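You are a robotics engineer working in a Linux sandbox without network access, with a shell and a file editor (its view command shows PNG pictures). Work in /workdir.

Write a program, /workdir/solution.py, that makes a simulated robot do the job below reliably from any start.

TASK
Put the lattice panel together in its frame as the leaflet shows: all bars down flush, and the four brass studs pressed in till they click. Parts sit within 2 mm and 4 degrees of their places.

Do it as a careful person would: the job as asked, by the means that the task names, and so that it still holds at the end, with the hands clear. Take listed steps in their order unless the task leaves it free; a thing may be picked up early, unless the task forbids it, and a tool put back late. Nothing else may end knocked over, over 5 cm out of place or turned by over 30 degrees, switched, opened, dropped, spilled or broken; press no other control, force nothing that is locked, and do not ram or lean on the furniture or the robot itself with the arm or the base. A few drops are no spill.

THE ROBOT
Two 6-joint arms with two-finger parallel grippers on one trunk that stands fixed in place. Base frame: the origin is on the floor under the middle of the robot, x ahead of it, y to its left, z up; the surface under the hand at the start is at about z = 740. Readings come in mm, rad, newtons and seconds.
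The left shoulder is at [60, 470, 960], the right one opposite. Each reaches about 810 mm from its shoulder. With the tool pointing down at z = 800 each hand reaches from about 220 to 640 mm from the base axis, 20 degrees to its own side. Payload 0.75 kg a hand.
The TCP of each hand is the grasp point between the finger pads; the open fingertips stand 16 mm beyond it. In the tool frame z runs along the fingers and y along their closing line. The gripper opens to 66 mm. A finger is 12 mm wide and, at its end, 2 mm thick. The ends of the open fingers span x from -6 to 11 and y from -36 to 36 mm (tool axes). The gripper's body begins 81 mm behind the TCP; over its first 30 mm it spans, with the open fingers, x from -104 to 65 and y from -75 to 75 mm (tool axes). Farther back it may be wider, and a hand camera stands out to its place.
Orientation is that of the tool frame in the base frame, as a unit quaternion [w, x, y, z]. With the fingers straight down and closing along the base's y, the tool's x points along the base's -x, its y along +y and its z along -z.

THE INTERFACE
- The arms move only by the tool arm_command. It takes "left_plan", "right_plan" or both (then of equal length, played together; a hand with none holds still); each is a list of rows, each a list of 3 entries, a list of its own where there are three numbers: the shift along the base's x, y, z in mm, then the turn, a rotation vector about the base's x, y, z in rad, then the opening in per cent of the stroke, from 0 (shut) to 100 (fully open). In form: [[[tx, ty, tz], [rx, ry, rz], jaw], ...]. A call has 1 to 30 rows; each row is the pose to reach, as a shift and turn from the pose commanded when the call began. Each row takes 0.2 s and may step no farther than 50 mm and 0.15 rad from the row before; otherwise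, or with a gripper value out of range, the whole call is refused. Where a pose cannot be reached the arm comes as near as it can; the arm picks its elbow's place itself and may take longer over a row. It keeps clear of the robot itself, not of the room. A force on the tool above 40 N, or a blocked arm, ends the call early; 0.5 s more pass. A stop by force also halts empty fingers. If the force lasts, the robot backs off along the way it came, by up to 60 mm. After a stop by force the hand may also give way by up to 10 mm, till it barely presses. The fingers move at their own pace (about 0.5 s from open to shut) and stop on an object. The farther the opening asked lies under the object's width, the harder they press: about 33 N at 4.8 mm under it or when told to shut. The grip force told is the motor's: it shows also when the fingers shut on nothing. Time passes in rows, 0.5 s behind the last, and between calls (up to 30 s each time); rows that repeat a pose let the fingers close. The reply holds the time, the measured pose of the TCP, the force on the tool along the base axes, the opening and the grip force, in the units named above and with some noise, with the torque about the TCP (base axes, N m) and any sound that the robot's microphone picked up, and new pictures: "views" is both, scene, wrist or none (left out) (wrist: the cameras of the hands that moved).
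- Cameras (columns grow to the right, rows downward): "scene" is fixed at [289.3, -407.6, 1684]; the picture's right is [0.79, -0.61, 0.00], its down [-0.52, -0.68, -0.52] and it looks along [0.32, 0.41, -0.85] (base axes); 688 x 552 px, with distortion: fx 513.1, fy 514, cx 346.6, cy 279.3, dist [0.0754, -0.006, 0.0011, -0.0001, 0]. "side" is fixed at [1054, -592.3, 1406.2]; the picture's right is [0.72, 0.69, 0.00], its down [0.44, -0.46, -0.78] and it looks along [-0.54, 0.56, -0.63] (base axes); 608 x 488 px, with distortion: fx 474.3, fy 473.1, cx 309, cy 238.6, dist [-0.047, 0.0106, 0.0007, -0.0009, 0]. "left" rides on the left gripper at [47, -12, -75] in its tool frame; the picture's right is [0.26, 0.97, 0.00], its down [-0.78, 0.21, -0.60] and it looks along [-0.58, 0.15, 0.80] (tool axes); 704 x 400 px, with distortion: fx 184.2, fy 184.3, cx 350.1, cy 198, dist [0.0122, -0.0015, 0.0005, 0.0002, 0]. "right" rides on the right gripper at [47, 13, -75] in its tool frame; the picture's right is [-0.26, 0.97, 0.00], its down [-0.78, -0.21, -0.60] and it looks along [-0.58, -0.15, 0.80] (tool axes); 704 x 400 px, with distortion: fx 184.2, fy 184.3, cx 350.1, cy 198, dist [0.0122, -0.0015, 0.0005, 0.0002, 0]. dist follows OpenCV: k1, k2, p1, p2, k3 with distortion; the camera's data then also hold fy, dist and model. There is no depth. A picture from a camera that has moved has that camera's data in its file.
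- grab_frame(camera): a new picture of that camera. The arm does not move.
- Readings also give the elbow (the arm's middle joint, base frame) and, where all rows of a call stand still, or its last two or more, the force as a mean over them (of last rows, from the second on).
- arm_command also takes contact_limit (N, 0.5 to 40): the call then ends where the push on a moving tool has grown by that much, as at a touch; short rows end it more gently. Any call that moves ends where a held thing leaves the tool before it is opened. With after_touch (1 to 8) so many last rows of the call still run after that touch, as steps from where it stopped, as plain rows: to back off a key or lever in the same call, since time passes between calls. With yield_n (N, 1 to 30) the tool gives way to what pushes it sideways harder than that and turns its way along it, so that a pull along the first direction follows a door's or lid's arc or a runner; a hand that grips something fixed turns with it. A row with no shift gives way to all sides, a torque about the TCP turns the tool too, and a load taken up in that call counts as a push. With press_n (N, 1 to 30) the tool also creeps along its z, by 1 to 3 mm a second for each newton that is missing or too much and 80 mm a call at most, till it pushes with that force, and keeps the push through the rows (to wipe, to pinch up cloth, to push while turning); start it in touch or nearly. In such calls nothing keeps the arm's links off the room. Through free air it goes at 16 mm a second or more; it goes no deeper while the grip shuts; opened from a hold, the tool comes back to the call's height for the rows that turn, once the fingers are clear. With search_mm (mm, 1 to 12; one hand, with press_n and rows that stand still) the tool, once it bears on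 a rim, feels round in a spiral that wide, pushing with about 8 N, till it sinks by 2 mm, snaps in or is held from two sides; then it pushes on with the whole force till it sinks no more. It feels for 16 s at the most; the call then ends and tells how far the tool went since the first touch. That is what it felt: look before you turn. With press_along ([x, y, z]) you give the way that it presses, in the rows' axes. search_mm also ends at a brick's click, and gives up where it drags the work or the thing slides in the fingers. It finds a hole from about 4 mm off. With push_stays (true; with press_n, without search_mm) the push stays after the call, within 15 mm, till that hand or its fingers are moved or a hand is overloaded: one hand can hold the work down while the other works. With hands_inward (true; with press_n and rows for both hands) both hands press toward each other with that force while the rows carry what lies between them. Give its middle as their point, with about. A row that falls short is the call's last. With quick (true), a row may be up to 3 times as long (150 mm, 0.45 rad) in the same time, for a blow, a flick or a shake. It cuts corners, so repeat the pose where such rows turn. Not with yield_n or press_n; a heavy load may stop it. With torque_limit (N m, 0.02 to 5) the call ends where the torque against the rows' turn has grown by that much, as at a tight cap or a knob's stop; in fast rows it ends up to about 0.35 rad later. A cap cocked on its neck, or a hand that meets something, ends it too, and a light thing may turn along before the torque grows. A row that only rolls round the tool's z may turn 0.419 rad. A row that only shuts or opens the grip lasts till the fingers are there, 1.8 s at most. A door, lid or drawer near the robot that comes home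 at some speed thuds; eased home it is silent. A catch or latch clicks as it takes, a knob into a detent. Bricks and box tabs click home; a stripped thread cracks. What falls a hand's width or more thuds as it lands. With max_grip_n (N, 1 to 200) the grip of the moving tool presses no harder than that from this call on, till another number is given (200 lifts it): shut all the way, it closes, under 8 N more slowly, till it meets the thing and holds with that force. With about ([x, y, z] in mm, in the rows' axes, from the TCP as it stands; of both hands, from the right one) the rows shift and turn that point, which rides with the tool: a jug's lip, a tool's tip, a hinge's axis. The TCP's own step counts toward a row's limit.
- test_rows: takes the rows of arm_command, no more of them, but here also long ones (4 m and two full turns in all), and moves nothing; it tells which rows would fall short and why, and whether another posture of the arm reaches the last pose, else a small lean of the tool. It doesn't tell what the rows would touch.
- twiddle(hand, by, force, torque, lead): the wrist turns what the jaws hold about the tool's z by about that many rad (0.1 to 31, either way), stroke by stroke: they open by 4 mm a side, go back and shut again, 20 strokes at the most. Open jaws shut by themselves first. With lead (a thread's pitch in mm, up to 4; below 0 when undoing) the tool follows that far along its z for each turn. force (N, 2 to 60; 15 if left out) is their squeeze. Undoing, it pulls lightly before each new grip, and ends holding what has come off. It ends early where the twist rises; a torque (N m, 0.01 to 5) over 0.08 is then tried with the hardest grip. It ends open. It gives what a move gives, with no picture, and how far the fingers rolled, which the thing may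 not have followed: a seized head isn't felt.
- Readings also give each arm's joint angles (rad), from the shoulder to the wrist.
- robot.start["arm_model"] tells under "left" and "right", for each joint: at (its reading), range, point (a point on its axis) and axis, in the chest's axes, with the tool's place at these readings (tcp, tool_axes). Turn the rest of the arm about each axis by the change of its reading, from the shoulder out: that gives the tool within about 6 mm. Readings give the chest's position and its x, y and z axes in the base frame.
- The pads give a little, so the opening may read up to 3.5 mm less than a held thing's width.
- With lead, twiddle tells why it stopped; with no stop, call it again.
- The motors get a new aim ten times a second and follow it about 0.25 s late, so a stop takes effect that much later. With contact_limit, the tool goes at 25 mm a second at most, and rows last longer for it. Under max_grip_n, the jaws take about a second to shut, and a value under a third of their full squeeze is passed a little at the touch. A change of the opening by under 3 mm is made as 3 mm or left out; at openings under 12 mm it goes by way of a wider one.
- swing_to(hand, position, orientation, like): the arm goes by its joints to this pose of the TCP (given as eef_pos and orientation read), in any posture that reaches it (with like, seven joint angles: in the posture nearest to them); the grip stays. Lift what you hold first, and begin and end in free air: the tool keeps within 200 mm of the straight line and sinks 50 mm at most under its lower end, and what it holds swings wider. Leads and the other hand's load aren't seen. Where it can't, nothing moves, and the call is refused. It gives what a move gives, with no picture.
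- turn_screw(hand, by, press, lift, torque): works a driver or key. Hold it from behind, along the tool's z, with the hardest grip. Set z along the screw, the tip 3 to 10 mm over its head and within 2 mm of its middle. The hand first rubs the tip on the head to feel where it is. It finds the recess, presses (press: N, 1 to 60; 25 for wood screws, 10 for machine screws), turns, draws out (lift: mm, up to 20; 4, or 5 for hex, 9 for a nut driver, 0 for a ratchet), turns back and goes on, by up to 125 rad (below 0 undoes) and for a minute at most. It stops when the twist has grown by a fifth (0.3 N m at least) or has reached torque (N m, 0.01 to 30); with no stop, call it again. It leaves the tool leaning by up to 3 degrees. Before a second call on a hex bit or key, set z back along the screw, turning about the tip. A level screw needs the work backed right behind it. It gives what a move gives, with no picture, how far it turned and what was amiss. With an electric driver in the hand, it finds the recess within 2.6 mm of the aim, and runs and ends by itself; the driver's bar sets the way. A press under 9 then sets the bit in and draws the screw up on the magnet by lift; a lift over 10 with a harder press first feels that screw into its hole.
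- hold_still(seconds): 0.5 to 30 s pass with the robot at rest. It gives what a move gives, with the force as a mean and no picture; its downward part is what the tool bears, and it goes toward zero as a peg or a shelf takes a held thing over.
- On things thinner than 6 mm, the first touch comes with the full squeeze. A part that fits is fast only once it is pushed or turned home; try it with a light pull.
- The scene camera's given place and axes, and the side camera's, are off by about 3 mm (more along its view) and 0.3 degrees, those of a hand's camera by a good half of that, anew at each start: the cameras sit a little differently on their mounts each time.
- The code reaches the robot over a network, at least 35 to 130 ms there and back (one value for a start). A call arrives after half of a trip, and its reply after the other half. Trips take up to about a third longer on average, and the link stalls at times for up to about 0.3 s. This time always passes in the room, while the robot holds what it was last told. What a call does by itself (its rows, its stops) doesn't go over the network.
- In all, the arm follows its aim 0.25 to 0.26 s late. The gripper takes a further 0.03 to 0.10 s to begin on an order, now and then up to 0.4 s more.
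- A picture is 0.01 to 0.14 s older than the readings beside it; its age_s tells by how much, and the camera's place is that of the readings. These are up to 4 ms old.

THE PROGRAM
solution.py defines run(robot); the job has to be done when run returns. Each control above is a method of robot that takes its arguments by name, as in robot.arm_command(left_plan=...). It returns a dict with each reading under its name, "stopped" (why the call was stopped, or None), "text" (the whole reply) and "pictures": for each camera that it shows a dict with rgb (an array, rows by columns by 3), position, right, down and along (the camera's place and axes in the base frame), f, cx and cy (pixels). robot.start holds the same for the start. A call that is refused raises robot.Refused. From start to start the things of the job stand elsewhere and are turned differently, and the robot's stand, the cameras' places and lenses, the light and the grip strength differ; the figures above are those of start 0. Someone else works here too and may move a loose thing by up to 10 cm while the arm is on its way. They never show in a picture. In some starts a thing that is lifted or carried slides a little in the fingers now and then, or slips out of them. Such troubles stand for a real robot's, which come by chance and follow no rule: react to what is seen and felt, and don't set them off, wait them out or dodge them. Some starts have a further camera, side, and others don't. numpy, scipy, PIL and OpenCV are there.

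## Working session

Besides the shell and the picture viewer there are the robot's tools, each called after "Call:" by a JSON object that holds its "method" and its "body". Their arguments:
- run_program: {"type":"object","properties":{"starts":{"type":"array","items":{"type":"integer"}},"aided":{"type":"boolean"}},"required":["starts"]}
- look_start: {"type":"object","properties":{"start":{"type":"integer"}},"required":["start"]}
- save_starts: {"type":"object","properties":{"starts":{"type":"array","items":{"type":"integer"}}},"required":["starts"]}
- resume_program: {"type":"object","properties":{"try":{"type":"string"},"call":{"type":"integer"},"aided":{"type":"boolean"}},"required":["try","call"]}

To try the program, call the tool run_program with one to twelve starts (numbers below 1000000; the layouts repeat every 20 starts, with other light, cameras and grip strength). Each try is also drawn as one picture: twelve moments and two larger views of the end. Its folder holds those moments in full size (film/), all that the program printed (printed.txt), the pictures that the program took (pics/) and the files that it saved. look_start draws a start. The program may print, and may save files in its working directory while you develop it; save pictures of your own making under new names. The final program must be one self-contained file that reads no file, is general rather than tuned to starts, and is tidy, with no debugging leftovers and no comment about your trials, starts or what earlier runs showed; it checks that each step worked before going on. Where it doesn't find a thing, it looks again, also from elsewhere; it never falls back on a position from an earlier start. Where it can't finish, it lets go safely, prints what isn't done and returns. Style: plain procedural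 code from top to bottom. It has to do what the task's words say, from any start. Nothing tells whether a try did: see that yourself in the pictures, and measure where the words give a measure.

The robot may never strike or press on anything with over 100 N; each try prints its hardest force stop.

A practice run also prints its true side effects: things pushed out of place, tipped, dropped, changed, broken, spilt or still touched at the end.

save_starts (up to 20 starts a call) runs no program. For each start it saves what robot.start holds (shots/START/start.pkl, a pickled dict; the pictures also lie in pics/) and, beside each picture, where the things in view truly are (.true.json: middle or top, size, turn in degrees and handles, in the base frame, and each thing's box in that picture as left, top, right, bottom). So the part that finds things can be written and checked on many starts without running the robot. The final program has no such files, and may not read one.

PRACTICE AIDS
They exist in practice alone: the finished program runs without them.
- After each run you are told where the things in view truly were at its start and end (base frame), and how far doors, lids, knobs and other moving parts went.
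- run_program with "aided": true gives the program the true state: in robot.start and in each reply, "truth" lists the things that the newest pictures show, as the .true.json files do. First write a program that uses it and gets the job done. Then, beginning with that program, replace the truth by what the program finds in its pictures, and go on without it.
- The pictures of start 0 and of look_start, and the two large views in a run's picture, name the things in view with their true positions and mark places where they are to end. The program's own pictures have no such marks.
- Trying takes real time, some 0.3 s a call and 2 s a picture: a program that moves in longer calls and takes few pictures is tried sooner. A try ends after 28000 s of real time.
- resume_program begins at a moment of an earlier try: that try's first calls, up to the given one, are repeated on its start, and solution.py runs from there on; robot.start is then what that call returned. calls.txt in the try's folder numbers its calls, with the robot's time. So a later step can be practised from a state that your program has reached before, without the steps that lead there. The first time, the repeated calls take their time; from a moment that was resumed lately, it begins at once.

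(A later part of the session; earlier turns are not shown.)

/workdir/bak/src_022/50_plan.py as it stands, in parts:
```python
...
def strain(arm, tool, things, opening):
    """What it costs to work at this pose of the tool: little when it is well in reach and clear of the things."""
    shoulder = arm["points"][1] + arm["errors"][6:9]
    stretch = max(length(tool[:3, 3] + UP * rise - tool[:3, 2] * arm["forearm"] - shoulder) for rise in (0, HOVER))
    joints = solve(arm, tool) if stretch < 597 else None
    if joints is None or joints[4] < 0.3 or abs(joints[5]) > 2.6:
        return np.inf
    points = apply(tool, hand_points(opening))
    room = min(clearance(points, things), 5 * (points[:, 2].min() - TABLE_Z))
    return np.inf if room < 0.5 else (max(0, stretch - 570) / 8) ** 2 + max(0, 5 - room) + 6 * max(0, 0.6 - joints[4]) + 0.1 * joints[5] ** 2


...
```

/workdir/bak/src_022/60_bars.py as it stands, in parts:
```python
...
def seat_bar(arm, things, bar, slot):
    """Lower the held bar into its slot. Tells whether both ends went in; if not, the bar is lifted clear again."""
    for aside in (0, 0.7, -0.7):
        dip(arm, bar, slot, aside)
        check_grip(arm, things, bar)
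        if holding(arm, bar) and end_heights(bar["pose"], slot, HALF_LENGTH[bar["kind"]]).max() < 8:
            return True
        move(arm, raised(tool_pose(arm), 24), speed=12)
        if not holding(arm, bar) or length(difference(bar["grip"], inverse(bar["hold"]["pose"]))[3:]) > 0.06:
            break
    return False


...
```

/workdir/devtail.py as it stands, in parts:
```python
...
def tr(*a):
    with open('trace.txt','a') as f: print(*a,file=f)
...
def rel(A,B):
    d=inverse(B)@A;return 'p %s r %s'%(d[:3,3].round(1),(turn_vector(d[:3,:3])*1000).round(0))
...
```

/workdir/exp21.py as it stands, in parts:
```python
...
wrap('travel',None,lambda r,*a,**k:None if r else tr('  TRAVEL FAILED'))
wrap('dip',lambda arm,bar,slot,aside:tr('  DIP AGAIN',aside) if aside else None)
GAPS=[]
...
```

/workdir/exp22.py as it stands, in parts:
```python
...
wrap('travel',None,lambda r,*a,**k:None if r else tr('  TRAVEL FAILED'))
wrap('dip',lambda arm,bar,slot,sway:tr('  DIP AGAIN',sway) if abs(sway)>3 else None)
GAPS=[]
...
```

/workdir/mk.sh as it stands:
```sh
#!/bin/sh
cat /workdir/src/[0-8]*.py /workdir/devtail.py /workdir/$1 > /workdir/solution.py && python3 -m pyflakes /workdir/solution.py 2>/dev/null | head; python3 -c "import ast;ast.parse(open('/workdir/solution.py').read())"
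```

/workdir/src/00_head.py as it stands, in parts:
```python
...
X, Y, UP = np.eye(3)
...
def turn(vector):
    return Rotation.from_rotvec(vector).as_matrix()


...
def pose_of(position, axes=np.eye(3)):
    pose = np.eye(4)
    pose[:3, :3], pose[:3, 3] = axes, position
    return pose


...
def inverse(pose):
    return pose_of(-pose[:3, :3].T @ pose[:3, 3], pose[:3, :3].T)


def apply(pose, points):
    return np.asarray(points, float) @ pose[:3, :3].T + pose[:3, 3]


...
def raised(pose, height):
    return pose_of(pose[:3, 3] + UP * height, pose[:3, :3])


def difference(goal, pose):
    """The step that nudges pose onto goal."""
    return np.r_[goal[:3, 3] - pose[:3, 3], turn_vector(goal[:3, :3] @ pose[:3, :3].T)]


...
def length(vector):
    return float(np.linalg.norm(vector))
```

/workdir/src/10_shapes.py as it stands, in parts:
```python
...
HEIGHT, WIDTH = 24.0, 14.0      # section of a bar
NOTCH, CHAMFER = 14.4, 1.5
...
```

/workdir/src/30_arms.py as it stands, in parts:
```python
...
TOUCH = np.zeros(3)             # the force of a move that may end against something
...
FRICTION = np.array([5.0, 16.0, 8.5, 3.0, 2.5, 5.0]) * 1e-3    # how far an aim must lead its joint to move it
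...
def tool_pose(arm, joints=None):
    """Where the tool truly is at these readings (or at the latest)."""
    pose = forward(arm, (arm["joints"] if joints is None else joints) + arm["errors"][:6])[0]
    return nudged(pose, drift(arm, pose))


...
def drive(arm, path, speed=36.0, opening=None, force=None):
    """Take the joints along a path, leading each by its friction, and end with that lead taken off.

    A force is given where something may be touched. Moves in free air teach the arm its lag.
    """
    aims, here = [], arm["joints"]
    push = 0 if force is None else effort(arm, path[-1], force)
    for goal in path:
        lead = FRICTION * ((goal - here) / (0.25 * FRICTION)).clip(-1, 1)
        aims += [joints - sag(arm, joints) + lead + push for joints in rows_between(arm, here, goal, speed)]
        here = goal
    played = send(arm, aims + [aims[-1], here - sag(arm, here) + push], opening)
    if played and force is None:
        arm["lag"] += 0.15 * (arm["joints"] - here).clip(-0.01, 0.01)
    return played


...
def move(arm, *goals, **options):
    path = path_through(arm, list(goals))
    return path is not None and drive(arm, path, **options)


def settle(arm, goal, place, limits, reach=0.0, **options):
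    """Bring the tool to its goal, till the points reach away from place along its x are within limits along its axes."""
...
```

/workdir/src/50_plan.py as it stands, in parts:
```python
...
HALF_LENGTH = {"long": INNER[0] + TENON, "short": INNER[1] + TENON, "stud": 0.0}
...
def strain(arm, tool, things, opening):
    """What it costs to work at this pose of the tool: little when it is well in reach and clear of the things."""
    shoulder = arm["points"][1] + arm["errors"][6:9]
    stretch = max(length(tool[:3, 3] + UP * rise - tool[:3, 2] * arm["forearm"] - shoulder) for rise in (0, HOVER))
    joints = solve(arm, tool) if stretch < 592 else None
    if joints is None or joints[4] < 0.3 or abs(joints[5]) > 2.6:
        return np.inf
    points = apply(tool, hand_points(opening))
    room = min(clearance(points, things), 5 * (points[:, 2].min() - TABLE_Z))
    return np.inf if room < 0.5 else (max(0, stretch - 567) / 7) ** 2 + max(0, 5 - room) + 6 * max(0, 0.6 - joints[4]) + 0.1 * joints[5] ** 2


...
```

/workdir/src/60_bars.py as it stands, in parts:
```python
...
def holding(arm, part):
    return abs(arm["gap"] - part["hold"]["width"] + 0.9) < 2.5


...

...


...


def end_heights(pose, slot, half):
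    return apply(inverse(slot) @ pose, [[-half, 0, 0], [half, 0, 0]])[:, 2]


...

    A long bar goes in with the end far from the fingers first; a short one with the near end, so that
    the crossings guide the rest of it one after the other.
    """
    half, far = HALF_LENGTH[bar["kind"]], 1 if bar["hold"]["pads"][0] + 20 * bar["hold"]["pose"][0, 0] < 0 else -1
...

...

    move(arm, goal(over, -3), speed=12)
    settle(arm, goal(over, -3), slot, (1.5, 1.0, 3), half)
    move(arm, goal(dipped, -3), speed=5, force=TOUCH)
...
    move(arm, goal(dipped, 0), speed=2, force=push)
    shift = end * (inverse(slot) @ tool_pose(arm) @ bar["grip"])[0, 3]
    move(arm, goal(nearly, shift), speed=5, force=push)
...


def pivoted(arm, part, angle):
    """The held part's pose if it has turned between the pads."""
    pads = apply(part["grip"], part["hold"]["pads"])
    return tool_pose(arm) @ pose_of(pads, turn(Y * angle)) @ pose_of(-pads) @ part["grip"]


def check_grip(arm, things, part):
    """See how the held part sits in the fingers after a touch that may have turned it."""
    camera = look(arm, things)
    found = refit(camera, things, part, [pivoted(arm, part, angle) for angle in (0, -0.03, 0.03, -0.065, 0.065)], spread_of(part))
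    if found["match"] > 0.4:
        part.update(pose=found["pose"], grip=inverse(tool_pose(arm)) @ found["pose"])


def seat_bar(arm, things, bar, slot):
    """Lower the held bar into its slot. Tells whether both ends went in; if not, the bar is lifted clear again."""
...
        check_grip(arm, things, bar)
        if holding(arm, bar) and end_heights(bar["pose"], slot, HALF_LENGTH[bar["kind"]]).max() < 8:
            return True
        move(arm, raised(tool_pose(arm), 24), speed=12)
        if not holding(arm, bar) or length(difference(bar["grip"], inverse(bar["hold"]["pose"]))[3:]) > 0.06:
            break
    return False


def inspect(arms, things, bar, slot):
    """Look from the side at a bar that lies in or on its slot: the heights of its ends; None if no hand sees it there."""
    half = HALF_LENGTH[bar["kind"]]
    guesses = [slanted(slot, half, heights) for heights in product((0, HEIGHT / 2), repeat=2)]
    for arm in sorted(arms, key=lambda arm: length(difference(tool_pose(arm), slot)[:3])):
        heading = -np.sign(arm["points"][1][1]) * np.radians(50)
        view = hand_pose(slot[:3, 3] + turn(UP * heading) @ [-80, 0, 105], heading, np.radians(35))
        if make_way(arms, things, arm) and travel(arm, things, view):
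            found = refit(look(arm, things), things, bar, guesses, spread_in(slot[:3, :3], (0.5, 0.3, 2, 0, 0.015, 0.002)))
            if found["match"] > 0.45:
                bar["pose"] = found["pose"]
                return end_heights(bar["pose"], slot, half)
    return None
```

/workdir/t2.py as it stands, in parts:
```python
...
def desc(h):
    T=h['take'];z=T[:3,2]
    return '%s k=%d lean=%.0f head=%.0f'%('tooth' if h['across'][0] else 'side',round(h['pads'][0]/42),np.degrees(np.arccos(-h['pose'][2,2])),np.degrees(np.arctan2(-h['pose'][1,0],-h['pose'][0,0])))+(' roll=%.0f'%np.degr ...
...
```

```bash
cd /workdir; cp -r src bak/src_022; cat > ed.py <<'EOF'
def sub(f,a,b):
    f='/workdir/'+f;s=open(f).read();assert s.count(a)==1,(f,a,s.count(a));open(f,'w').write(s.replace(a,b))
def cut(f,a,b,new):
    f='/workdir/'+f;s=open(f).read();i=s.index(a);j=s.index(b,i) if b else len(s);open(f,'w').write(s[:i]+new+s[j:])
EOF
python3 - <<'EOF'
from ed import *
cut('src/60_bars.py',"# Heights of a bar's leading",'def pivoted(','''# Heights of a bar's leading and trailing end on its way into the slot: over it, with the leading end
# dipped, with the trailing end about to enter, with that entered too, and down.
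DIPS = {"long": ((17, 27), (1, 20), (1, 16), (1, 6), (0, 0)), "short": ((25, 48), (7, 40), (6, 17), (3, 6), (0, 0))}


def slanted(slot, half, heights, shift=0.0, asides=(0, 0)):
    """A bar over its slot with its two ends (at -half and at half) so high and so far aside, shifted along itself."""
    spin = (Y * (heights[0] - heights[1]) + UP * (asides[1] - asides[0])) / (2 * half)
    return slot @ pose_of([shift, np.mean(asides), np.mean(heights)], turn(spin))


def end_heights(pose, slot, half):
    return apply(inverse(slot) @ pose, [[-half, 0, 0], [half, 0, 0]])[:, 2]


def dip(arm, bar, slot, sway):
    """Dip one end of the bar into its pocket, slide it against the pocket's back and wiggle the other end down.

    A long bar goes in with the end far from the fingers first; a short one with the near end, so that
    the crossings guide the rest of it one after the other.
    """
    half, far = HALF_LENGTH[bar["kind"]], 1 if bar["hold"]["pads"][0] + 20 * bar["hold"]["pose"][0, 0] < 0 else -1
    end, (over, dipped, nearly, entered, down) = far if bar["kind"] == "long" else -far, DIPS[bar["kind"]]
    push = 1.5 * end * slot[:3, 0]

    def goal(heights, shift, aside=0.0):
        return slanted(slot, half, heights[::-end], end * shift, (0, aside)[::-end]) @ inverse(bar["grip"])

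    move(arm, goal(over, -3), speed=12)
    settle(arm, goal(over, -3), slot, (1.5, 1.0, 3), half)
    move(arm, goal(dipped, -3), speed=5, force=TOUCH)
    settle(arm, goal(dipped, -3), slot @ pose_of(end * half * X), (2, 1.5, 2.5), force=TOUCH)
    move(arm, goal(dipped, 0), speed=2, force=push)
    shift = end * (inverse(slot) @ tool_pose(arm) @ bar["grip"])[0, 3]
    move(arm, goal(nearly, shift), speed=5, force=push)
    settle(arm, goal(nearly, shift), slot @ pose_of(-end * half * X), (9, 1.5, 4), force=push)
    stairs = np.linspace(nearly, entered, 6)[1:]
    move(arm, *[goal(heights, shift, sway * side) for heights, side in zip(stairs, (0, 1, -1, 1, -0.5))], speed=1.8, force=push)
    move(arm, goal(down, shift), speed=3, force=TOUCH)


''')
sub('src/60_bars.py','''    for aside in (0, 0.7, -0.7):
        dip(arm, bar, slot, aside)''','''    for sway in (2.5, -3.5, 3.5):
        dip(arm, bar, slot, sway)''')
sub('src/50_plan.py','if stretch < 597 else','if stretch < 592 else')
sub('src/50_plan.py','(max(0, stretch - 570) / 8)','(max(0, stretch - 567) / 7)')
sub('exp22.py',"lambda arm,bar,slot,aside:tr('  DIP AGAIN',aside) if aside else None","lambda arm,bar,slot,sway:tr('  DIP AGAIN',sway) if abs(sway)>3 else None")
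EOF
cat > exp23x.py <<'EOF'
_seat_bar=seat_bar
def seat_bar(arm,things,bar,slot):
    h=HALF_LENGTH[bar['kind']]
    for sway in (2.5,0,-2.5,0,2.5):
        dip(arm,bar,slot,sway);check_grip(arm,things,bar)
        tr('DIPTEST',bar['kind'],slot[:2,3],arm['hand'],desc(bar['hold']),'sway',sway,end_heights(bar['pose'],slot,h),'grip',rel(inverse(bar['grip']),bar['hold']['pose']))
        move(arm, raised(tool_pose(arm), 24), speed=12)
        if not holding(arm,bar): return False
        move(arm, raised(slot, 38) @ inverse(bar['grip']), speed=16)
        if length(difference(bar["grip"], inverse(bar["hold"]["pose"]))[3:]) > 0.08: break
    return _seat_bar(arm,things,bar,slot)
_slots_of=slots_of
def slots_of(things): return _slots_of(things)[:10]
EOF
cat exp22.py exp23x.py > exp23.py; ./mk.sh exp23.py
```

```text
(no output)
```

Call:
{"method": "run_program", "body": {"starts": [0]}}

```text
start 0: the program ran to its end; ended at 1887 s after 1256 calls; force stops 0; side effects: none; picture: runs/023_start0/film.png
truly, at the start (base frame, mm): long teak bar middle [702.0, -189.0, 752.0], turned 3.0 degrees; long teak bar middle [606.0, -230.0, 752.0], turned -1.0 degrees; long teak bar middle [622.0, -280.0, 752.0], turned -2.0 degrees; long teak bar middle [629.0, -328.0, 752.0], turned -4.0 degrees; short ash bar middle [369.0, 285.0, 752.0], turned -75.0 degrees; short ash bar middle [491.0, 403.0, 752.0], turned -85.0 degrees; short ash bar middle [563.0, 361.0, 752.0], turned -95.0 degrees; short ash bar middle [612.0, 410.0, 752.0], turned -93.0 degrees; short ash bar middle [656.0, 396.0, 752.0], turned -91.0 degrees; short ash bar middle [692.0, 386.0, 752.0], turned -90.0 degrees; brass stud middle [509.0, -380.0, 758.0], turned -90.0 degrees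; brass stud middle [561.0, -380.0, 758.0], turned -90.0 degrees; brass stud middle [613.0, -380.0, 758.0], turned -90.0 degrees; brass stud middle [665.0, -380.0, 758.0], turned -90.0 degrees; lattice frame middle [572.0, 40.0, 752.0], turned -90.0 degrees
truly, at the end (base frame, mm): long teak bar middle [508.0, 41.0, 752.0], turned 90.0 degrees; long teak bar middle [550.0, 41.0, 752.0], turned 90.0 degrees; long teak bar middle [634.0, 41.0, 752.0], turned 90.0 degrees; long teak bar middle [592.0, 41.0, 752.0], turned 90.0 degrees; short ash bar middle [571.0, 146.0, 752.0], turned 0.0 degrees; short ash bar middle [571.0, 104.0, 752.0], turned 0.0 degrees; short ash bar middle [571.0, 20.0, 752.0], turned 0.0 degrees; short ash bar middle [571.0, 62.0, 752.0], turned 0.0 degrees; short ash bar middle [571.0, -22.0, 752.0], turned 180.0 degrees; short ash bar middle [571.0, -64.0, 752.0], turned 180.0 degrees; brass stud middle [509.0, -380.0, 758.0], turned -90.0 degrees; brass stud middle [561.0, -380.0, 758.0], turned -90.0 degrees; brass stud middle [613.0, -380.0, 758.0], turned -90.0 degrees; brass stud middle [665.0, -380.0, 758.0], turned -90.0 degrees; tool tray middle [395.0, -700.0, 757.0], turned -90.0 degrees; pocket level middle [467.0, -700.0, 760.0], turned -87.0 degrees
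Done: all bars are flush and the four studs have clicked.
```

```bash
cd /workdir; grep -E "DIPTEST|AGAIN|FAILED|STOPPED|heights|PRESS|END" runs/023_start0/trace.txt | cut -c1-170 | head -110
```

```text
DIPTEST long [511.   47.7] right side k=-2 lean=25 head=-0 sway 2.5 [0.4 4.2] grip p [-0.8  0.1  1.6] r [-1. 12. -2.]
DIPTEST long [511.   47.7] right side k=-2 lean=25 head=-0 sway 0 [ 1.9 13.7] grip p [-1.2 -0.2  2. ] r [-4. 47. -7.]
DIPTEST long [511.   47.7] right side k=-2 lean=25 head=-0 sway -2.5 [ 1.9 13.3] grip p [-1.5 -0.   2.4] r [-1. 85. -3.]
  LOWER FAILED call 87 13.2
DIPTEST long [511.   47.7] right side k=-2 lean=25 head=-0 sway 2.5 [0.4 0.6] grip p [-2.6 -0.  -0.4] r [-1.  2. -3.]
DIPTEST long [511.   47.7] right side k=-2 lean=25 head=-0 sway 0 [0.5 1.6] grip p [-2.8 -0.1 -0.2] r [-2.  5. -4.]
DIPTEST long [511.   47.7] right side k=-2 lean=25 head=-0 sway -2.5 [ 1.7 12.5] grip p [-3.2 -0.2  0.3] r [-4. 33. -8.]
DIPTEST long [511.   47.7] right side k=-2 lean=25 head=-0 sway 0 [12.4 11.7] grip p [-3.1 -0.1  0.4] r [ 0. 22.  1.]
DIPTEST long [511.   47.7] right side k=-2 lean=25 head=-0 sway 2.5 [ 2.2 15. ] grip p [-3.5 -0.1  0.6] r [-2. 60. -4.]
  LOWER FAILED call 181 13.2
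DIPTEST long [511.   47.7] right side k=-1 lean=35 head=-0 sway 2.5 [ 0.2 -0.1] grip p [-1.3 -0.5 -0.6] r [-1. -4. -2.]
DIPTEST long [511.   47.7] right side k=-1 lean=35 head=-0 sway 0 [2.5 4. ] grip p [-1.3 -0.5 -0.4] r [-2.  2. -3.]
DIPTEST long [511.   47.7] right side k=-1 lean=35 head=-0 sway -2.5 [12.3  6.7] grip p [-1.1 -0.1 -0.1] r [  3. -24.   4.]
DIPTEST long [511.   47.7] right side k=-1 lean=35 head=-0 sway 0 [1.1 3.2] grip p [-1.2 -0.3  0.1] r [  1. -16.   0.]
DIPTEST long [511.   47.7] right side k=-1 lean=35 head=-0 sway 2.5 [0.2 2.5] grip p [-1.4 -0.4  0.2] r [-1. -8. -0.]
  heights [ 1.  -0.3]
DIPTEST long [553.   47.7] right side k=-2 lean=40 head=-0 sway 2.5 [ 0.2 10.9] grip p [ 0.1 -0.3  0.6] r [-1. 36. -1.]
DIPTEST long [553.   47.7] right side k=-2 lean=40 head=-0 sway 0 [12.3  4.7] grip p [ 0.5 -0.   0.6] r [ 3. -1.  3.]
DIPTEST long [553.   47.7] right side k=-2 lean=40 head=-0 sway -2.5 [0.8 4.5] grip p [ 0.3 -0.2  0.7] r [1. 9. 2.]
DIPTEST long [553.   47.7] right side k=-2 lean=40 head=-0 sway 0 [12.4  3. ] grip p [0.5 0.2 0.7] r [  3. -34.   2.]
DIPTEST long [553.   47.7] right side k=-2 lean=40 head=-0 sway 2.5 [ 0.9 -0.1] grip p [ 0.4 -0.1  0.8] r [  1. -35.   1.]
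  heights [0.  0.1]
DIPTEST long [595.   47.8] left tooth k=-1 lean=35 head=90 sway 2.5 [0.3 1.1] grip p [-1.   0.5 -0.5] r [-1. 23.  1.]
DIPTEST long [595.   47.8] left tooth k=-1 lean=35 head=90 sway 0 [0.1 0.1] grip p [-0.9  0.4 -0.9] r [-4. 18.  3.]
DIPTEST long [595.   47.8] left tooth k=-1 lean=35 head=90 sway -2.5 [0.2 1.3] grip p [-0.8  0.4 -1.1] r [-7. 14.  4.]
DIPTEST long [595.   47.8] left tooth k=-1 lean=35 head=90 sway 0 [0.  1.1] grip p [-0.9  0.2 -1. ] r [-12.  26.   2.]
DIPTEST long [595.   47.8] left tooth k=-1 lean=35 head=90 sway 2.5 [0.3 0.1] grip p [-0.9  0.3 -1.1] r [-12.  25.   2.]
  heights [0.1 0.3]
DIPTEST long [637.   47.9] left tooth k=-2 lean=40 head=90 sway 2.5 [0.8 6.7] grip p [-0.6  0.1 -0.1] r [-13.  18.  13.]
DIPTEST long [637.   47.9] left tooth k=-2 lean=40 head=90 sway 0 [1.8 1.5] grip p [-0.7  0.1  0.1] r [-13.  20.  13.]
DIPTEST long [637.   47.9] left tooth k=-2 lean=40 head=90 sway -2.5 [ 1.9 10.6] grip p [-1.2 -0.1  1.2] r [-25.  48.  32.]
DIPTEST long [637.   47.9] left tooth k=-2 lean=40 head=90 sway 0 [12.7  2.6] grip p [-0.9  0.4  0.3] r [-14.  60.   6.]
DIPTEST long [637.   47.9] left tooth k=-2 lean=40 head=90 sway 2.5 [0.5 0.4] grip p [-1.   0.3  0.6] r [-10.  63.   4.]
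  LOWER FAILED call 565 26.3
DIPTEST long [637.   47.9] left tooth k=-2 lean=35 head=90 sway 2.5 [0.1 0.2] grip p [-0.1  0.2  0.3] r [-0.  8. -0.]
DIPTEST long [637.   47.9] left tooth k=-2 lean=35 head=90 sway 0 [11.2  8.6] grip p [-0.7  0.3  0.9] r [-2. 60. -2.]
DIPTEST long [637.   47.9] left tooth k=-2 lean=35 head=90 sway -2.5 [0.3 0.8] grip p [-0.8  0.2  0.7] r [-7. 55. -4.]
DIPTEST long [637.   47.9] left tooth k=-2 lean=35 head=90 sway 0 [0.2 0. ] grip p [-0.7  0.3  0.5] r [-6. 55. -2.]
DIPTEST long [637.   47.9] left tooth k=-2 lean=35 head=90 sway 2.5 [ 0.2 -0. ] grip p [-0.9  0.2  0.9] r [-4. 70. -5.]
  heights [0.  0.2]
DIPTEST short [574.   26.8] left side k=2 lean=25 head=180 sway 2.5 [-0.6  1. ] grip p [ 1.2 -0.1 -0.3] r [-0. -8. -1.]
DIPTEST short [574.   26.8] left side k=2 lean=25 head=180 sway 0 [0.6 2.7] grip p [ 1.1 -0.1 -0.1] r [  0. -19.   1.]
DIPTEST short [574.   26.8] left side k=2 lean=25 head=180 sway -2.5 [10.   3.3] grip p [1.2 0.1 0.1] r [1. 8. 2.]
DIPTEST short [574.   26.8] left side k=2 lean=25 head=180 sway 0 [-0.   1.1] grip p [1.3 0.1 0. ] r [-0.  4. -0.]
DIPTEST short [574.   26.8] left side k=2 lean=25 head=180 sway 2.5 [1.2 2.3] grip p [ 1.1 -0.1 -0.1] r [-0.  0. -0.]
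  heights [ 0.6 -0.6]
DIPTEST short [574.   68.8] left side k=2 lean=15 head=180 sway 2.5 [0.5 0. ] grip p [ 1.  -0.1  1. ] r [-1.  1. -4.]
DIPTEST short [574.   68.8] left side k=2 lean=15 head=180 sway 0 [0.7 0.9] grip p [ 1.1 -0.1  0.9] r [-1. -1. -3.]
DIPTEST short [574.   68.8] left side k=2 lean=15 head=180 sway -2.5 [-0.4  1.4] grip p [ 0.5 -0.   1.4] r [ -0. -10.  -1.]
DIPTEST short [574.   68.8] left side k=2 lean=15 head=180 sway 0 [10.9  2.8] grip p [0.6 0.2 2. ] r [ 0. 22.  1.]
DIPTEST short [574.   68.8] left side k=2 lean=15 head=180 sway 2.5 [0.6 0.7] grip p [0.8 0.1 1.7] r [-1. 20. -3.]
  heights [-0.5  1.5]
DIPTEST short [573.9 110.8] left side k=2 lean=10 head=180 sway 2.5 [ 0.8 -0.1] grip p [ 0.3 -0.   0.3] r [-1.  4. -5.]
DIPTEST short [573.9 110.8] left side k=2 lean=10 head=180 sway 0 [1.7 1.4] grip p [0.2 0.1 0.9] r [-1.  4. -4.]
DIPTEST short [573.9 110.8] left side k=2 lean=10 head=180 sway -2.5 [ 0.4 -0.5] grip p [ 0.4 -0.   0.3] r [-1.  7. -4.]
DIPTEST short [573.9 110.8] left side k=2 lean=10 head=180 sway 0 [1.4 0.7] grip p [0.3 0.1 0.7] r [-1. 10. -4.]
DIPTEST short [573.9 110.8] left side k=2 lean=10 head=180 sway 2.5 [3.9 1.3] grip p [ 0.4 -0.   0.1] r [-1. 20. -4.]
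  heights [-0.5  1. ]
DIPTEST short [573.8 152.8] left side k=2 lean=10 head=180 sway 2.5 [10.4  7.3] grip p [-2.9  0.2 -0.9] r [ 1. 11.  3.]
DIPTEST short [573.8 152.8] left side k=2 lean=10 head=180 sway 0 [24.1  8.2] grip p [-3.   0.3 -0.6] r [ 1. 74.  3.]
DIPTEST short [573.8 152.8] left side k=2 lean=10 head=180 sway -2.5 [2.1 0.3] grip p [-2.7  0.1 -1.1] r [ 0. 82.  1.]
  heights [ 0.2 -0.7]
DIPTEST short [574.1 -15.2] right side k=-2 lean=25 head=-0 sway 2.5 [0.1 1.7] grip p [-0.  -0.3  0.3] r [-0. 13. -1.]
DIPTEST short [574.1 -15.2] right side k=-2 lean=25 head=-0 sway 0 [0.7 0.1] grip p [-0.1 -0.3 -0.1] r [-0.  9. -0.]
DIPTEST short [574.1 -15.2] right side k=-2 lean=25 head=-0 sway -2.5 [1.1 2.2] grip p [ 0.  -0.3 -0.4] r [ 0. 15.  1.]
DIPTEST short [574.1 -15.2] right side k=-2 lean=25 head=-0 sway 0 [1.3 2.6] grip p [ 0.2 -0.3 -0.8] r [ 0. 18.  1.]
DIPTEST short [574.1 -15.2] right side k=-2 lean=25 head=-0 sway 2.5 [0.  0.1] grip p [ 0.2 -0.3 -0.9] r [ 0. 19.  1.]
  DIP AGAIN -3.5
  heights [ 0.3 -0.8]
DIPTEST short [574.2 -57.2] right side k=-2 lean=10 head=-0 sway 2.5 [1.2 0.4] grip p [ 0.5 -0.3  0.1] r [-1. 17. -0.]
DIPTEST short [574.2 -57.2] right side k=-2 lean=10 head=-0 sway 0 [1.9 1.1] grip p [ 0.3 -0.3  0.3] r [-1. 13. -2.]
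DIPTEST short [574.2 -57.2] right side k=-2 lean=10 head=-0 sway -2.5 [0.1 6.7] grip p [ 0.7 -0.3  0.2] r [-0. 43.  2.]
DIPTEST short [574.2 -57.2] right side k=-2 lean=10 head=-0 sway 0 [10.1 13.4] grip p [ 0.5 -0.2  0.6] r [-0. 54.  1.]
DIPTEST short [574.2 -57.2] right side k=-2 lean=10 head=-0 sway 2.5 [10.3  5.7] grip p [ 0.1 -0.2  0.9] r [-1. 29. -3.]
  heights [0.  1.5]
END call 1256 t 1887 cpu 93
```

```bash
cd /workdir; python3 - <<'EOF'
import re
L=open('runs/023_start0/trace.txt').read().split('\n')
last=0
for i,l in enumerate(L):
    if l.startswith('DIPTEST'):
        z=[float(v) for v in re.search(r'sway \S+ \[(.*?)\]',l).group(1).split()]
        blk=[x for x in L[last:i]]
        k=[j for j,x in enumerate(blk) if 'moved' in x][-5]
        if max(z)>8:
            print(l[8:75])
            for x in blk[k-1:]:
                if 'look' in x: print('     ',x[x.index('F ['):])
                else: print('   ',x[:90])
        last=i+1
EOF
```

```text
long [511.   47.7] right side k=-2 lean=25 head=-0 sway 0 [ 1.9 13.
      settle 0 True [-0.5  0.3 -2.7 -0.5  0.5 -2.3]
      moved True x -1.9 y [ 0.1 -1.1] z [23.2  5.8]
      settle 5 True [ 1.4 -1.8  2.3  1.4 -1.8  2.3]
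      moved True x 0.1 y [ 1. -1.] z [21.1  4.1]
      moved True x 0.2 y [ 0.7 -1. ] z [16.3  3.1]
      settle 0 True [0.2 0.8 0.3 0.2 0.8 0.3]
      moved True x -0.2 y [ 0.6 -1.4] z [5.4 2.3]
      moved True x -0.0 y [-0.3 -1. ] z [4.  5.2]
      F [-2.  -2.9  3.2]
      refit m0.72/172 x -0.5 y [ 0.1 -2.4] z [ 1.9 13.7]
long [511.   47.7] right side k=-2 lean=25 head=-0 sway -2.5 [ 1.9 
      settle 2 True [-0.5  0.3  0.  -0.5 -0.1  0.6]
      moved True x -2.4 y [-0.5 -0.9] z [23.5  6.5]
      settle 5 True [-0.1  2.7  0.1 -0.1  2.7  0.1]
      moved True x -0.2 y [ 0.1 -0.6] z [19.6  2.1]
      moved True x -0.1 y [ 1.1 -0.6] z [15.1  2.2]
      settle 0 True [ 0.1  1.2 -0.9  0.1  1.2 -0.9]
      moved True x -0.1 y [ 1.6 -1.1] z [5.3 2.6]
      moved True x -0.2 y [-0.4 -1.7] z [4.5 4.5]
      F [-2.9 -2.6  4.2]
      refit m0.70/169 x -0.4 y [0.2 0.6] z [ 1.9 13.3]
long [511.   47.7] right side k=-2 lean=25 head=-0 sway -2.5 [ 1.7 
      settle 1 True [-1.1  0.1 -2.7 -1.1  0.6 -0.9]
      moved True x -1.0 y [-0.2 -0.3] z [21.5  4.3]
      settle 2 True [ 1.3 -0.1  1.9  1.3 -0.1  1.9]
      moved True x -0.2 y [2.1 0. ] z [19.8  2.5]
      moved True x -0.4 y [ 1.3 -1.2] z [14.1  1.6]
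      settle 0 True [-0.2  1.4 -1.9 -0.2  1.4 -1.9]
      moved True x -0.3 y [ 0.4 -3.3] z [5.1 3.1]
      moved True x -0.2 y [-0.8 -1.2] z [3.5 5.8]
      F [-1.3 -2.5  2.8]
      refit m0.71/169 x -0.5 y [ 0.3 -1.3] z [ 1.7 12.5]
long [511.   47.7] right side k=-2 lean=25 head=-0 sway 0 [12.4 11.
      settle 1 True [ 0.3 -0.6  1.8  0.3 -0.3  1.5]
      moved True x -2.6 y [-1. -1.] z [22.4  4.4]
      settle 3 True [ 0.1 -0.3  0.7  0.1 -0.3  0.7]
      moved True x -0.3 y [ 0.2 -2.6] z [17.5  0.2]
      moved True x -0.5 y [-0.5 -2. ] z [15.9  3. ]
      settle 0 True [-0.1 -0.5 -0.1 -0.1 -0.5 -0.1]
      moved True x -0.2 y [-1.9 -2.1] z [13.  11.4]
      moved True x 0.0 y [-4.3 -3.6] z [11.3 14.1]
      F [-4.8 -4.9  8.1]
      refit m0.65/168 x -0.2 y [-5.9 -2.1] z [12.4 11.7]
long [511.   47.7] right side k=-2 lean=25 head=-0 sway 2.5 [ 2.2 1
      settle 0 True [-0.4 -0.4  0.2 -0.4  0.   0.9]
      moved True x -1.7 y [-0.7 -1.8] z [22.6  5.5]
      settle 2 True [ 0.7 -1.   2.   0.7 -1.   2. ]
      moved True x 0.0 y [ 0.2 -0.4] z [20.1  3.4]
      moved True x -0.3 y [ 0.2 -1.9] z [14.3  1.7]
      settle 0 True [-0.2  0.4 -1.7 -0.2  0.4 -1.7]
      moved True x -0.4 y [-0.2 -2.4] z [6.5 3.3]
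      moved True x -0.4 y [-0.8 -1. ] z [5.1 6.1]
      F [3.5 1.  4. ]
      refit m0.71/171 x -0.3 y [-0.  -2.4] z [ 2.2 15. ]
long [511.   47.7] right side k=-1 lean=35 head=-0 sway -2.5 [12.3 
      settle 1 True [-0.2 -0.8 -1.5 -0.2 -0.1 -1. ]
      moved True x -1.1 y [ 0.7 -0. ] z [22.1  4.1]
      settle 1 True [-1.6  0.7 -1.9 -1.6  0.7 -1.9]
      moved True x 0.1 y [ 0.9 -0. ] z [20.   2.3]
      moved True x 0.1 y [ 0.4 -0.6] z [17.6  2.9]
      settle 0 True [0.1 0.6 1.6 0.1 0.6 1.6]
      moved True x 0.3 y [-2.7 -3. ] z [10.9  9.4]
      moved True x 0.5 y [-4.1 -2.9] z [ 8.8 11.6]
      F [-2.5 -3.6  6.6]
      refit m0.65/155 x 0.1 y [-6.4 -2.3] z [12.3  6.7]
long [553.   47.7] right side k=-2 lean=40 head=-0 sway 2.5 [ 0.2 1
      settle 1 True [ 0.2 -0.7 -1.6  0.2 -0.3 -1.8]
      moved True x -1.7 y [-1.4 -2.4] z [24.2  7.4]
      settle 2 True [-1.3  0.2 -0.9 -1.3  0.2 -0.9]
      moved True x 0.2 y [ 0.  -1.3] z [19.1  2.3]
      moved True x 0.2 y [-0.7 -1.9] z [17.7  4.5]
      settle 0 True [ 0.1 -0.7  1.7  0.1 -0.7  1.7]
      moved True x 0.3 y [-0.   0.1] z [6.4 3.1]
      moved True x 0.0 y [-0.7 -0.7] z [1.8 3.1]
      F [ 0.5 -1.1  0.8]
      refit m0.73/124 x -0.1 y [-0.2 -0.6] z [ 0.2 10.9]
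long [553.   47.7] right side k=-2 lean=40 head=-0 sway 0 [12.3  4.
      settle 0 True [-0.6 -0.1 -0.3 -0.6 -0.4  0.4]
      moved True x -3.2 y [ 0.4 -0. ] z [20.2  0.6]
      settle 0 True [-0.3 -0.1 -0.4 -0.3 -0.1 -0.4]
      moved True x 0.3 y [ 0.6 -0.9] z [20.3  2.6]
      moved True x 0.4 y [-0.3 -2.2] z [14.9  2.4]
      settle 0 True [ 0.1 -0.3 -1.1  0.1 -0.3 -1.1]
      moved True x 0.2 y [-2.6 -3. ] z [11.1  9.8]
      moved True x 0.4 y [-3.5 -2.5] z [ 9.7 13.7]
      F [-6.3 -5.   6.3]
      refit m0.59/137 x -0.0 y [-4.5 -1.5] z [12.3  4.7]
long [553.   47.7] right side k=-2 lean=40 head=-0 sway 0 [12.4  3.
      settle 0 True [-1.5  0.8 -1.  -1.5 -0.3  0.2]
      moved True x -2.4 y [0.2 0.5] z [21.  2.]
      settle 0 True [0.6 0.5 1.  0.6 0.5 1. ]
      moved True x 0.2 y [-0.1 -0.3] z [20.5  3.5]
      moved True x 0.0 y [-0.2 -1. ] z [16.7  3.8]
      settle 0 True [-0.1 -0.2  0.7 -0.1 -0.2  0.7]
      moved True x 0.3 y [-2.  -2.7] z [11.   9.5]
      moved True x 0.4 y [-3.3 -2.7] z [ 9.6 13.3]
      F [-1.  -3.1  6.3]
      refit m0.53/132 x -0.2 y [-4.  -2.6] z [12.4  3. ]
long [637.   47.9] left tooth k=-2 lean=40 head=90 sway -2.5 [ 1.9 
      settle 0 True [-0.   0.4  0.3 -0.  -0.4  0.3]
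      moved True x -1.2 y [2.1 4. ] z [25.6 10.7]
      settle 5 False [2.  1.8 6.5 2.  1.8 6.5]
      moved True x -0.3 y [0.5 2.7] z [22.1  6.4]
      moved True x -0.4 y [1.3 2.7] z [18.2  6.2]
      settle 0 True [0.  1.4 2.3 0.  1.4 2.3]
      moved True x -0.3 y [0.4 2.6] z [7.2 6. ]
      moved True x -0.6 y [1.  3.6] z [3.5 5.3]
      F [-2.5  1.8  3.3]
      refit m0.77/366 x 0.0 y [-1.5  3.8] z [ 1.9 10.6]
long [637.   47.9] left tooth k=-2 lean=40 head=90 sway 0 [12.7  2.
      settle 3 True [0.2 0.3 1.6 0.2 0.7 1.9]
      moved True x -0.7 y [-0.2  2.2] z [20.9  3.5]
      settle 5 True [1.3 0.8 3.  1.3 0.8 3. ]
      moved True x 0.0 y [-0.2  0.7] z [20.8  4.5]
      moved True x 0.2 y [0.6 1.7] z [17.5  4.4]
      settle 0 True [0.2 0.6 1.5 0.2 0.6 1.5]
      moved True x 0.0 y [2.4 2.7] z [11.9  7.1]
      moved True x 0.4 y [4.8 3. ] z [11.3  8.8]
      F [-6.5  5.5  4.7]
      refit m0.91/373 x 0.2 y [8.4 1.7] z [12.7  2.6]
long [637.   47.9] left tooth k=-2 lean=35 head=90 sway 0 [11.2  8.
      settle 0 True [ 0.2  0.5  0.9  0.2  0.2 -0.1]
      moved True x -3.1 y [1.8 3.2] z [26.1 10.5]
      settle 5 False [1.4 3.  7.5 1.4 3.  7.5]
      moved True x 0.2 y [1.6 3.5] z [22.6  6.4]
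      moved True x 0.1 y [0.2 4.4] z [15.9  5.5]
      settle 0 True [ 0.   0.2 -0.1  0.   0.2 -0.1]
      moved True x 0.3 y [0.5 0.8] z [11.4  7.3]
      moved True x 0.3 y [2.1 1.7] z [10.7  7.7]
      F [-6.   2.1  7.7]
      refit m0.95/394 x 0.3 y [1.6 1.1] z [11.2  8.6]
short [574.   26.8] left side k=2 lean=25 head=180 sway -2.5 [10.  
      settle 1 True [ 1.1 -0.3 -1.1  1.1 -1.  -1.9]
      moved True x -3.5 y [-1.5 -0.6] z [40.7  8.1]
      settle 0 True [-0.5 -0.6  1.1 -0.5 -0.6  1.1]
      moved True x 0.7 y [-2.7 -0.4] z [37.4  6.2]
      moved True x 0.3 y [-2.7 -0.2] z [17.9  8.2]
      settle 5 True [-0.4 -2.2 -0.2 -0.4 -2.2 -0.2]
      moved True x 0.6 y [-1.6 -0.4] z [8.6 6.6]
      moved True x -0.7 y [-0.3  0.4] z [4.5 3.7]
      F [ 2.5 -4.6  0. ]
      refit m0.86/36 x -0.5 y [-0.1  0.5] z [10.   3.3]
short [574.   68.8] left side k=2 lean=15 head=180 sway 0 [10.9  2.
      settle 5 True [ 0.4 -1.   0.1  0.4 -0.9 -0.7]
      moved True x -2.6 y [-0.8 -0.6] z [39.4  7.3]
      settle 0 True [ 0.5 -0.6  0.3  0.5 -0.6  0.3]
      moved True x 0.9 y [-0.9  0.2] z [37.8  6.2]
      moved True x 0.8 y [-2.2  0.2] z [18.   8.4]
      settle 1 True [-0.1 -0.7  1.5 -0.1 -0.7  1.5]
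      moved True x 0.4 y [-1.9  0.3] z [6.7 4.9]
      moved True x -0.2 y [-0.   0.8] z [3.7 2.8]
      F [ 2.4 -3.3  1.1]
      refit m0.90/48 x -0.0 y [-0.   0.5] z [10.9  2.8]
short [573.8 152.8] left side k=2 lean=10 head=180 sway 2.5 [10.4  
      settle 2 True [ 1.3  0.1 -0.7  1.3  0.3 -2.2]
      moved True x -2.8 y [0.1 0. ] z [43.8 10.5]
      settle 5 True [-0.9 -0.   3.5 -0.9 -0.   3.5]
      moved True x -2.5 y [-2.1  0.1] z [44.4 10.8]
      moved True x -0.8 y [-0.7  0.5] z [20.4 10.5]
      settle 0 True [ 1.7 -0.7  3.4  1.7 -0.7  3.4]
      moved True x -1.3 y [-1.7  0.8] z [12.8 10.8]
      moved True x -2.1 y [-0.7  0.3] z [12.  10.8]
      F [-11.5   7.4  11.9]
      refit m0.77/61 x 1.3 y [-1.5  0.7] z [10.4  7.3]
short [573.8 152.8] left side k=2 lean=10 head=180 sway 0 [24.1  8.
      settle 5 True [-0.3 -1.  -0.7 -0.3 -2.  -1.1]
      moved True x -3.2 y [-0.7 -0.3] z [40.1  7.2]
      settle 0 True [-0.2 -0.3  0.2 -0.2 -0.3  0.2]
      moved True x 2.4 y [-1.   0.1] z [37.2  6.7]
      moved True x 2.5 y [-0.9  0.4] z [19.7  9. ]
      settle 0 True [ 0.1 -0.9  2.7  0.1 -0.9  2.7]
      moved True x 2.6 y [-0.5  0.7] z [12.3  9.8]
      moved True x 1.4 y [-0.   0.7] z [11.5  9.5]
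      F [-7.2  6.3  8.9]
      refit m0.69/70 x 0.8 y [-0.2  0.7] z [24.1  8.2]
short [574.2 -57.2] right side k=-2 lean=10 head=-0 sway 0 [10.1 13
      settle 0 True [-0.4  0.5 -0.8 -0.3 -0.  -0.8]
      moved True x 2.1 y [-0.5 -1. ] z [ 7.4 38.4]
      settle 0 True [-1.1 -0.5  0.4 -1.1 -0.5  0.4]
      moved True x -0.2 y [ 0.1 -1.2] z [ 7.3 38.5]
      moved True x 0.4 y [ 0.9 -2.1] z [10.2 19.6]
      settle 1 True [ 0.4 -0.1  2.8  0.4 -0.1  2.8]
      moved True x 0.4 y [ 1.6 -0. ] z [10.1 12.7]
      moved True x 1.2 y [1.4 0.5] z [10.  11.2]
      F [1.2 2.2 4.6]
      refit m0.85/62 x 0.9 y [ 1.1 -0.2] z [10.1 13.4]
short [574.2 -57.2] right side k=-2 lean=10 head=-0 sway 2.5 [10.3 
      settle 0 True [-0.8  0.1 -1.1 -0.8  0.  -0.3]
      moved True x 3.6 y [-0.  1.] z [ 6.3 39.7]
      settle 0 True [ 0.7 -0.  -0.7  0.7 -0.  -0.7]
      moved True x -0.1 y [-0. -0.] z [ 6.  37.8]
      moved True x 0.2 y [ 0.2 -1.4] z [ 9.1 18.5]
      settle 0 True [ 0.3 -1.3  1.5  0.3 -1.3  1.5]
      moved True x 0.4 y [ 0.2 -1.3] z [ 9.2 11.1]
      moved True x 1.1 y [ 0.2 -0.4] z [8.9 9.8]
      F [4.4 4.1 6.9]
      refit m0.95/59 x 0.2 y [ 0.3 -0.9] z [10.3  5.7]
```

```bash
cd /workdir; python3 - <<'EOF'
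from ed import *
cut('src/60_bars.py',"# Heights of a bar's leading",'def pivoted(','''# Heights in a dip: of the leading end at first and once it is in, and of the trailing end meanwhile.
DIPS = {"long": (19, 2, 25), "short": (25, 6, 42)}


def slanted(slot, half, heights, shift=0.0):
    """A bar over its slot with its two ends (at -half and at half) at these heights, shifted along itself."""
    return slot @ pose_of([shift, 0, np.mean(heights)], turn(Y * np.arcsin((heights[0] - heights[1]) / (2 * half))))


def end_offsets(bar, slot):
    """How far aside of its seat and how high over it the two ends of a bar are."""
    return apply(inverse(slot) @ bar["pose"], np.array([-X, X]) * HALF_LENGTH[bar["kind"]])[:, 1:].T


def rocked(arm, tool, pivot, angle):
    """The tool turned by the wrist alone, so that a point in its axes stays where it is."""
    wrist = -UP * arm["forearm"]
    return tool @ pose_of(wrist, turn((pivot - wrist) * angle / length(pivot - wrist))) @ pose_of(-wrist)


def dip(arm, bar, slot, sway):
    """Wiggle one end of the bar into its pocket, slide it against the pocket's back and wiggle the other end in.

    A long bar goes in with the end far from the fingers first; a short one with the near end, so that
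    the crossings guide the rest of it one after the other.
    """
    half, far = HALF_LENGTH[bar["kind"]], 1 if bar["hold"]["pads"][0] + 20 * bar["hold"]["pose"][0, 0] < 0 else -1
    end, (first, low, high) = far if bar["kind"] == "long" else -far, DIPS[bar["kind"]]
    leading, trailing = apply(bar["grip"], np.array([X, -X]) * end * half)
    stairs = list(zip(np.linspace(16, 7, 8), sway * np.array([0, 1, -1, 1, -1, 1, -1, 0])))
    push = 2.5 * end * slot[:3, 0]

    def goal(heights, shift):
        return slanted(slot, half, heights[::-end], end * shift) @ inverse(bar["grip"])

    move(arm, goal((first, high + 3), -4), speed=12)
    settle(arm, goal((first, high + 3), -4), slot, (1.5, 1.2, 2.5), half)
    way = [rocked(arm, goal((height, high), -4), trailing, angle) for height, angle in stairs]
    move(arm, *way, goal((low, high), -4), speed=2.4, force=TOUCH)
    move(arm, goal((low, high), 0), speed=2, force=push)
    shift = np.clip(end * (inverse(slot) @ tool_pose(arm) @ bar["grip"])[0, 3], -2, 2)
    way = [rocked(arm, goal((low + 1, height), shift), leading, angle) for height, angle in stairs]
    move(arm, *way, goal((1, 2), shift), speed=2.4, force=push)
    move(arm, goal((0, 0), shift), speed=2, force=TOUCH)


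''')
cut('src/60_bars.py',"def seat_bar(",'def inspect(','''def seat_bar(arm, things, bar, slot):
    """Lower the held bar into its slot. Tells whether both ends have entered; if not, the bar is lifted clear again."""
    for sway in (0.018, -0.024, 0.028):
        dip(arm, bar, slot, sway)
        check_grip(arm, things, bar)
        asides, heights = end_offsets(bar, slot)
        if holding(arm, bar) and np.all((heights < 8) | (heights < HEIGHT / 2 - 0.7) & (np.abs(asides) < CHAMFER)):
            return True
        move(arm, raised(tool_pose(arm), 24), speed=12)
        if not holding(arm, bar) or length(difference(bar["grip"], inverse(bar["hold"]["pose"]))[3:]) > 0.1:
            break
    return False


''')
sub('src/60_bars.py','return end_heights(bar["pose"], slot, half)','return end_offsets(bar, slot)[1]')
sub('src/30_arms.py','''    aims, here = [], arm["joints"]
    push =''','''    aims, here, lead = [], arm["joints"], np.zeros(6)
    push =''')
sub('src/30_arms.py','lead = FRICTION * ((goal - here) / (0.25 * FRICTION)).clip(-1, 1)','lead = (lead + 4 * (goal - here)).clip(-FRICTION, FRICTION)')
sub('exp22.py',"if abs(sway)>3 else None","if abs(sway)>.02 else None")
sub('exp23x.py',"(2.5,0,-2.5,0,2.5)","(.018,-.018,.018)")
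sub('exp23x.py',"end_heights(bar['pose'],slot,h)","end_offsets(bar,slot)[1],'y',end_offsets(bar,slot)[0]")
sub('exp23x.py',"> 0.08: break","> 0.12: break")
sub('exp23x.py',"""def slots_of(things): return _slots_of(things)[:10]""","""def slots_of(things): return _slots_of(things)[:10]
_print=print
def print(*a,**k): _print(*a,**k) if k else _print('(bars-only experiment)',*a)""")
EOF
cat exp22.py exp23x.py > exp23.py; ./mk.sh exp23.py
```

```text
(no output)
```

Call:
{"method": "run_program", "body": {"starts": [0]}}

```text
start 0: the program ran to its end; ended at 1170 s after 620 calls; force stops 0; side effects: none; picture: runs/024_start0/film.png
truly, at the start (base frame, mm): long teak bar middle [702.0, -189.0, 752.0], turned 3.0 degrees; long teak bar middle [606.0, -230.0, 752.0], turned -1.0 degrees; long teak bar middle [622.0, -280.0, 752.0], turned -2.0 degrees; long teak bar middle [629.0, -328.0, 752.0], turned -4.0 degrees; short ash bar middle [369.0, 285.0, 752.0], turned -75.0 degrees; short ash bar middle [491.0, 403.0, 752.0], turned -85.0 degrees; short ash bar middle [563.0, 361.0, 752.0], turned -95.0 degrees; short ash bar middle [612.0, 410.0, 752.0], turned -93.0 degrees; short ash bar middle [656.0, 396.0, 752.0], turned -91.0 degrees; short ash bar middle [692.0, 386.0, 752.0], turned -90.0 degrees; brass stud middle [509.0, -380.0, 758.0], turned -90.0 degrees; brass stud middle [561.0, -380.0, 758.0], turned -90.0 degrees; brass stud middle [613.0, -380.0, 758.0], turned -90.0 degrees; brass stud middle [665.0, -380.0, 758.0], turned -90.0 degrees; lattice frame middle [572.0, 40.0, 752.0], turned -90.0 degrees
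truly, at the end (base frame, mm): long teak bar middle [508.0, 40.0, 752.0], turned 90.0 degrees; long teak bar middle [550.0, 40.0, 752.0], turned 90.0 degrees; long teak bar middle [634.0, 40.0, 752.0], turned 90.0 degrees; long teak bar middle [592.0, 40.0, 752.0], turned 90.0 degrees; short ash bar middle [571.0, 145.0, 752.0], turned 0.0 degrees; short ash bar middle [571.0, 61.0, 752.0], turned 0.0 degrees; short ash bar middle [571.0, 19.0, 752.0], turned 0.0 degrees; short ash bar middle [571.0, 103.0, 752.0], turned 0.0 degrees; short ash bar middle [571.0, -23.0, 752.0], turned 0.0 degrees; short ash bar middle [571.0, -65.0, 752.0], turned 180.0 degrees; brass stud middle [509.0, -380.0, 758.0], turned -90.0 degrees; brass stud middle [561.0, -380.0, 758.0], turned -90.0 degrees; brass stud middle [613.0, -380.0, 758.0], turned -90.0 degrees; brass stud middle [665.0, -380.0, 758.0], turned -90.0 degrees; tool tray middle [395.0, -700.0, 757.0], turned -90.0 degrees; pocket level middle [467.0, -700.0, 760.0], turned -87.0 degrees
(bars-only experiment) Done: all bars are flush and the four studs have clicked.
```

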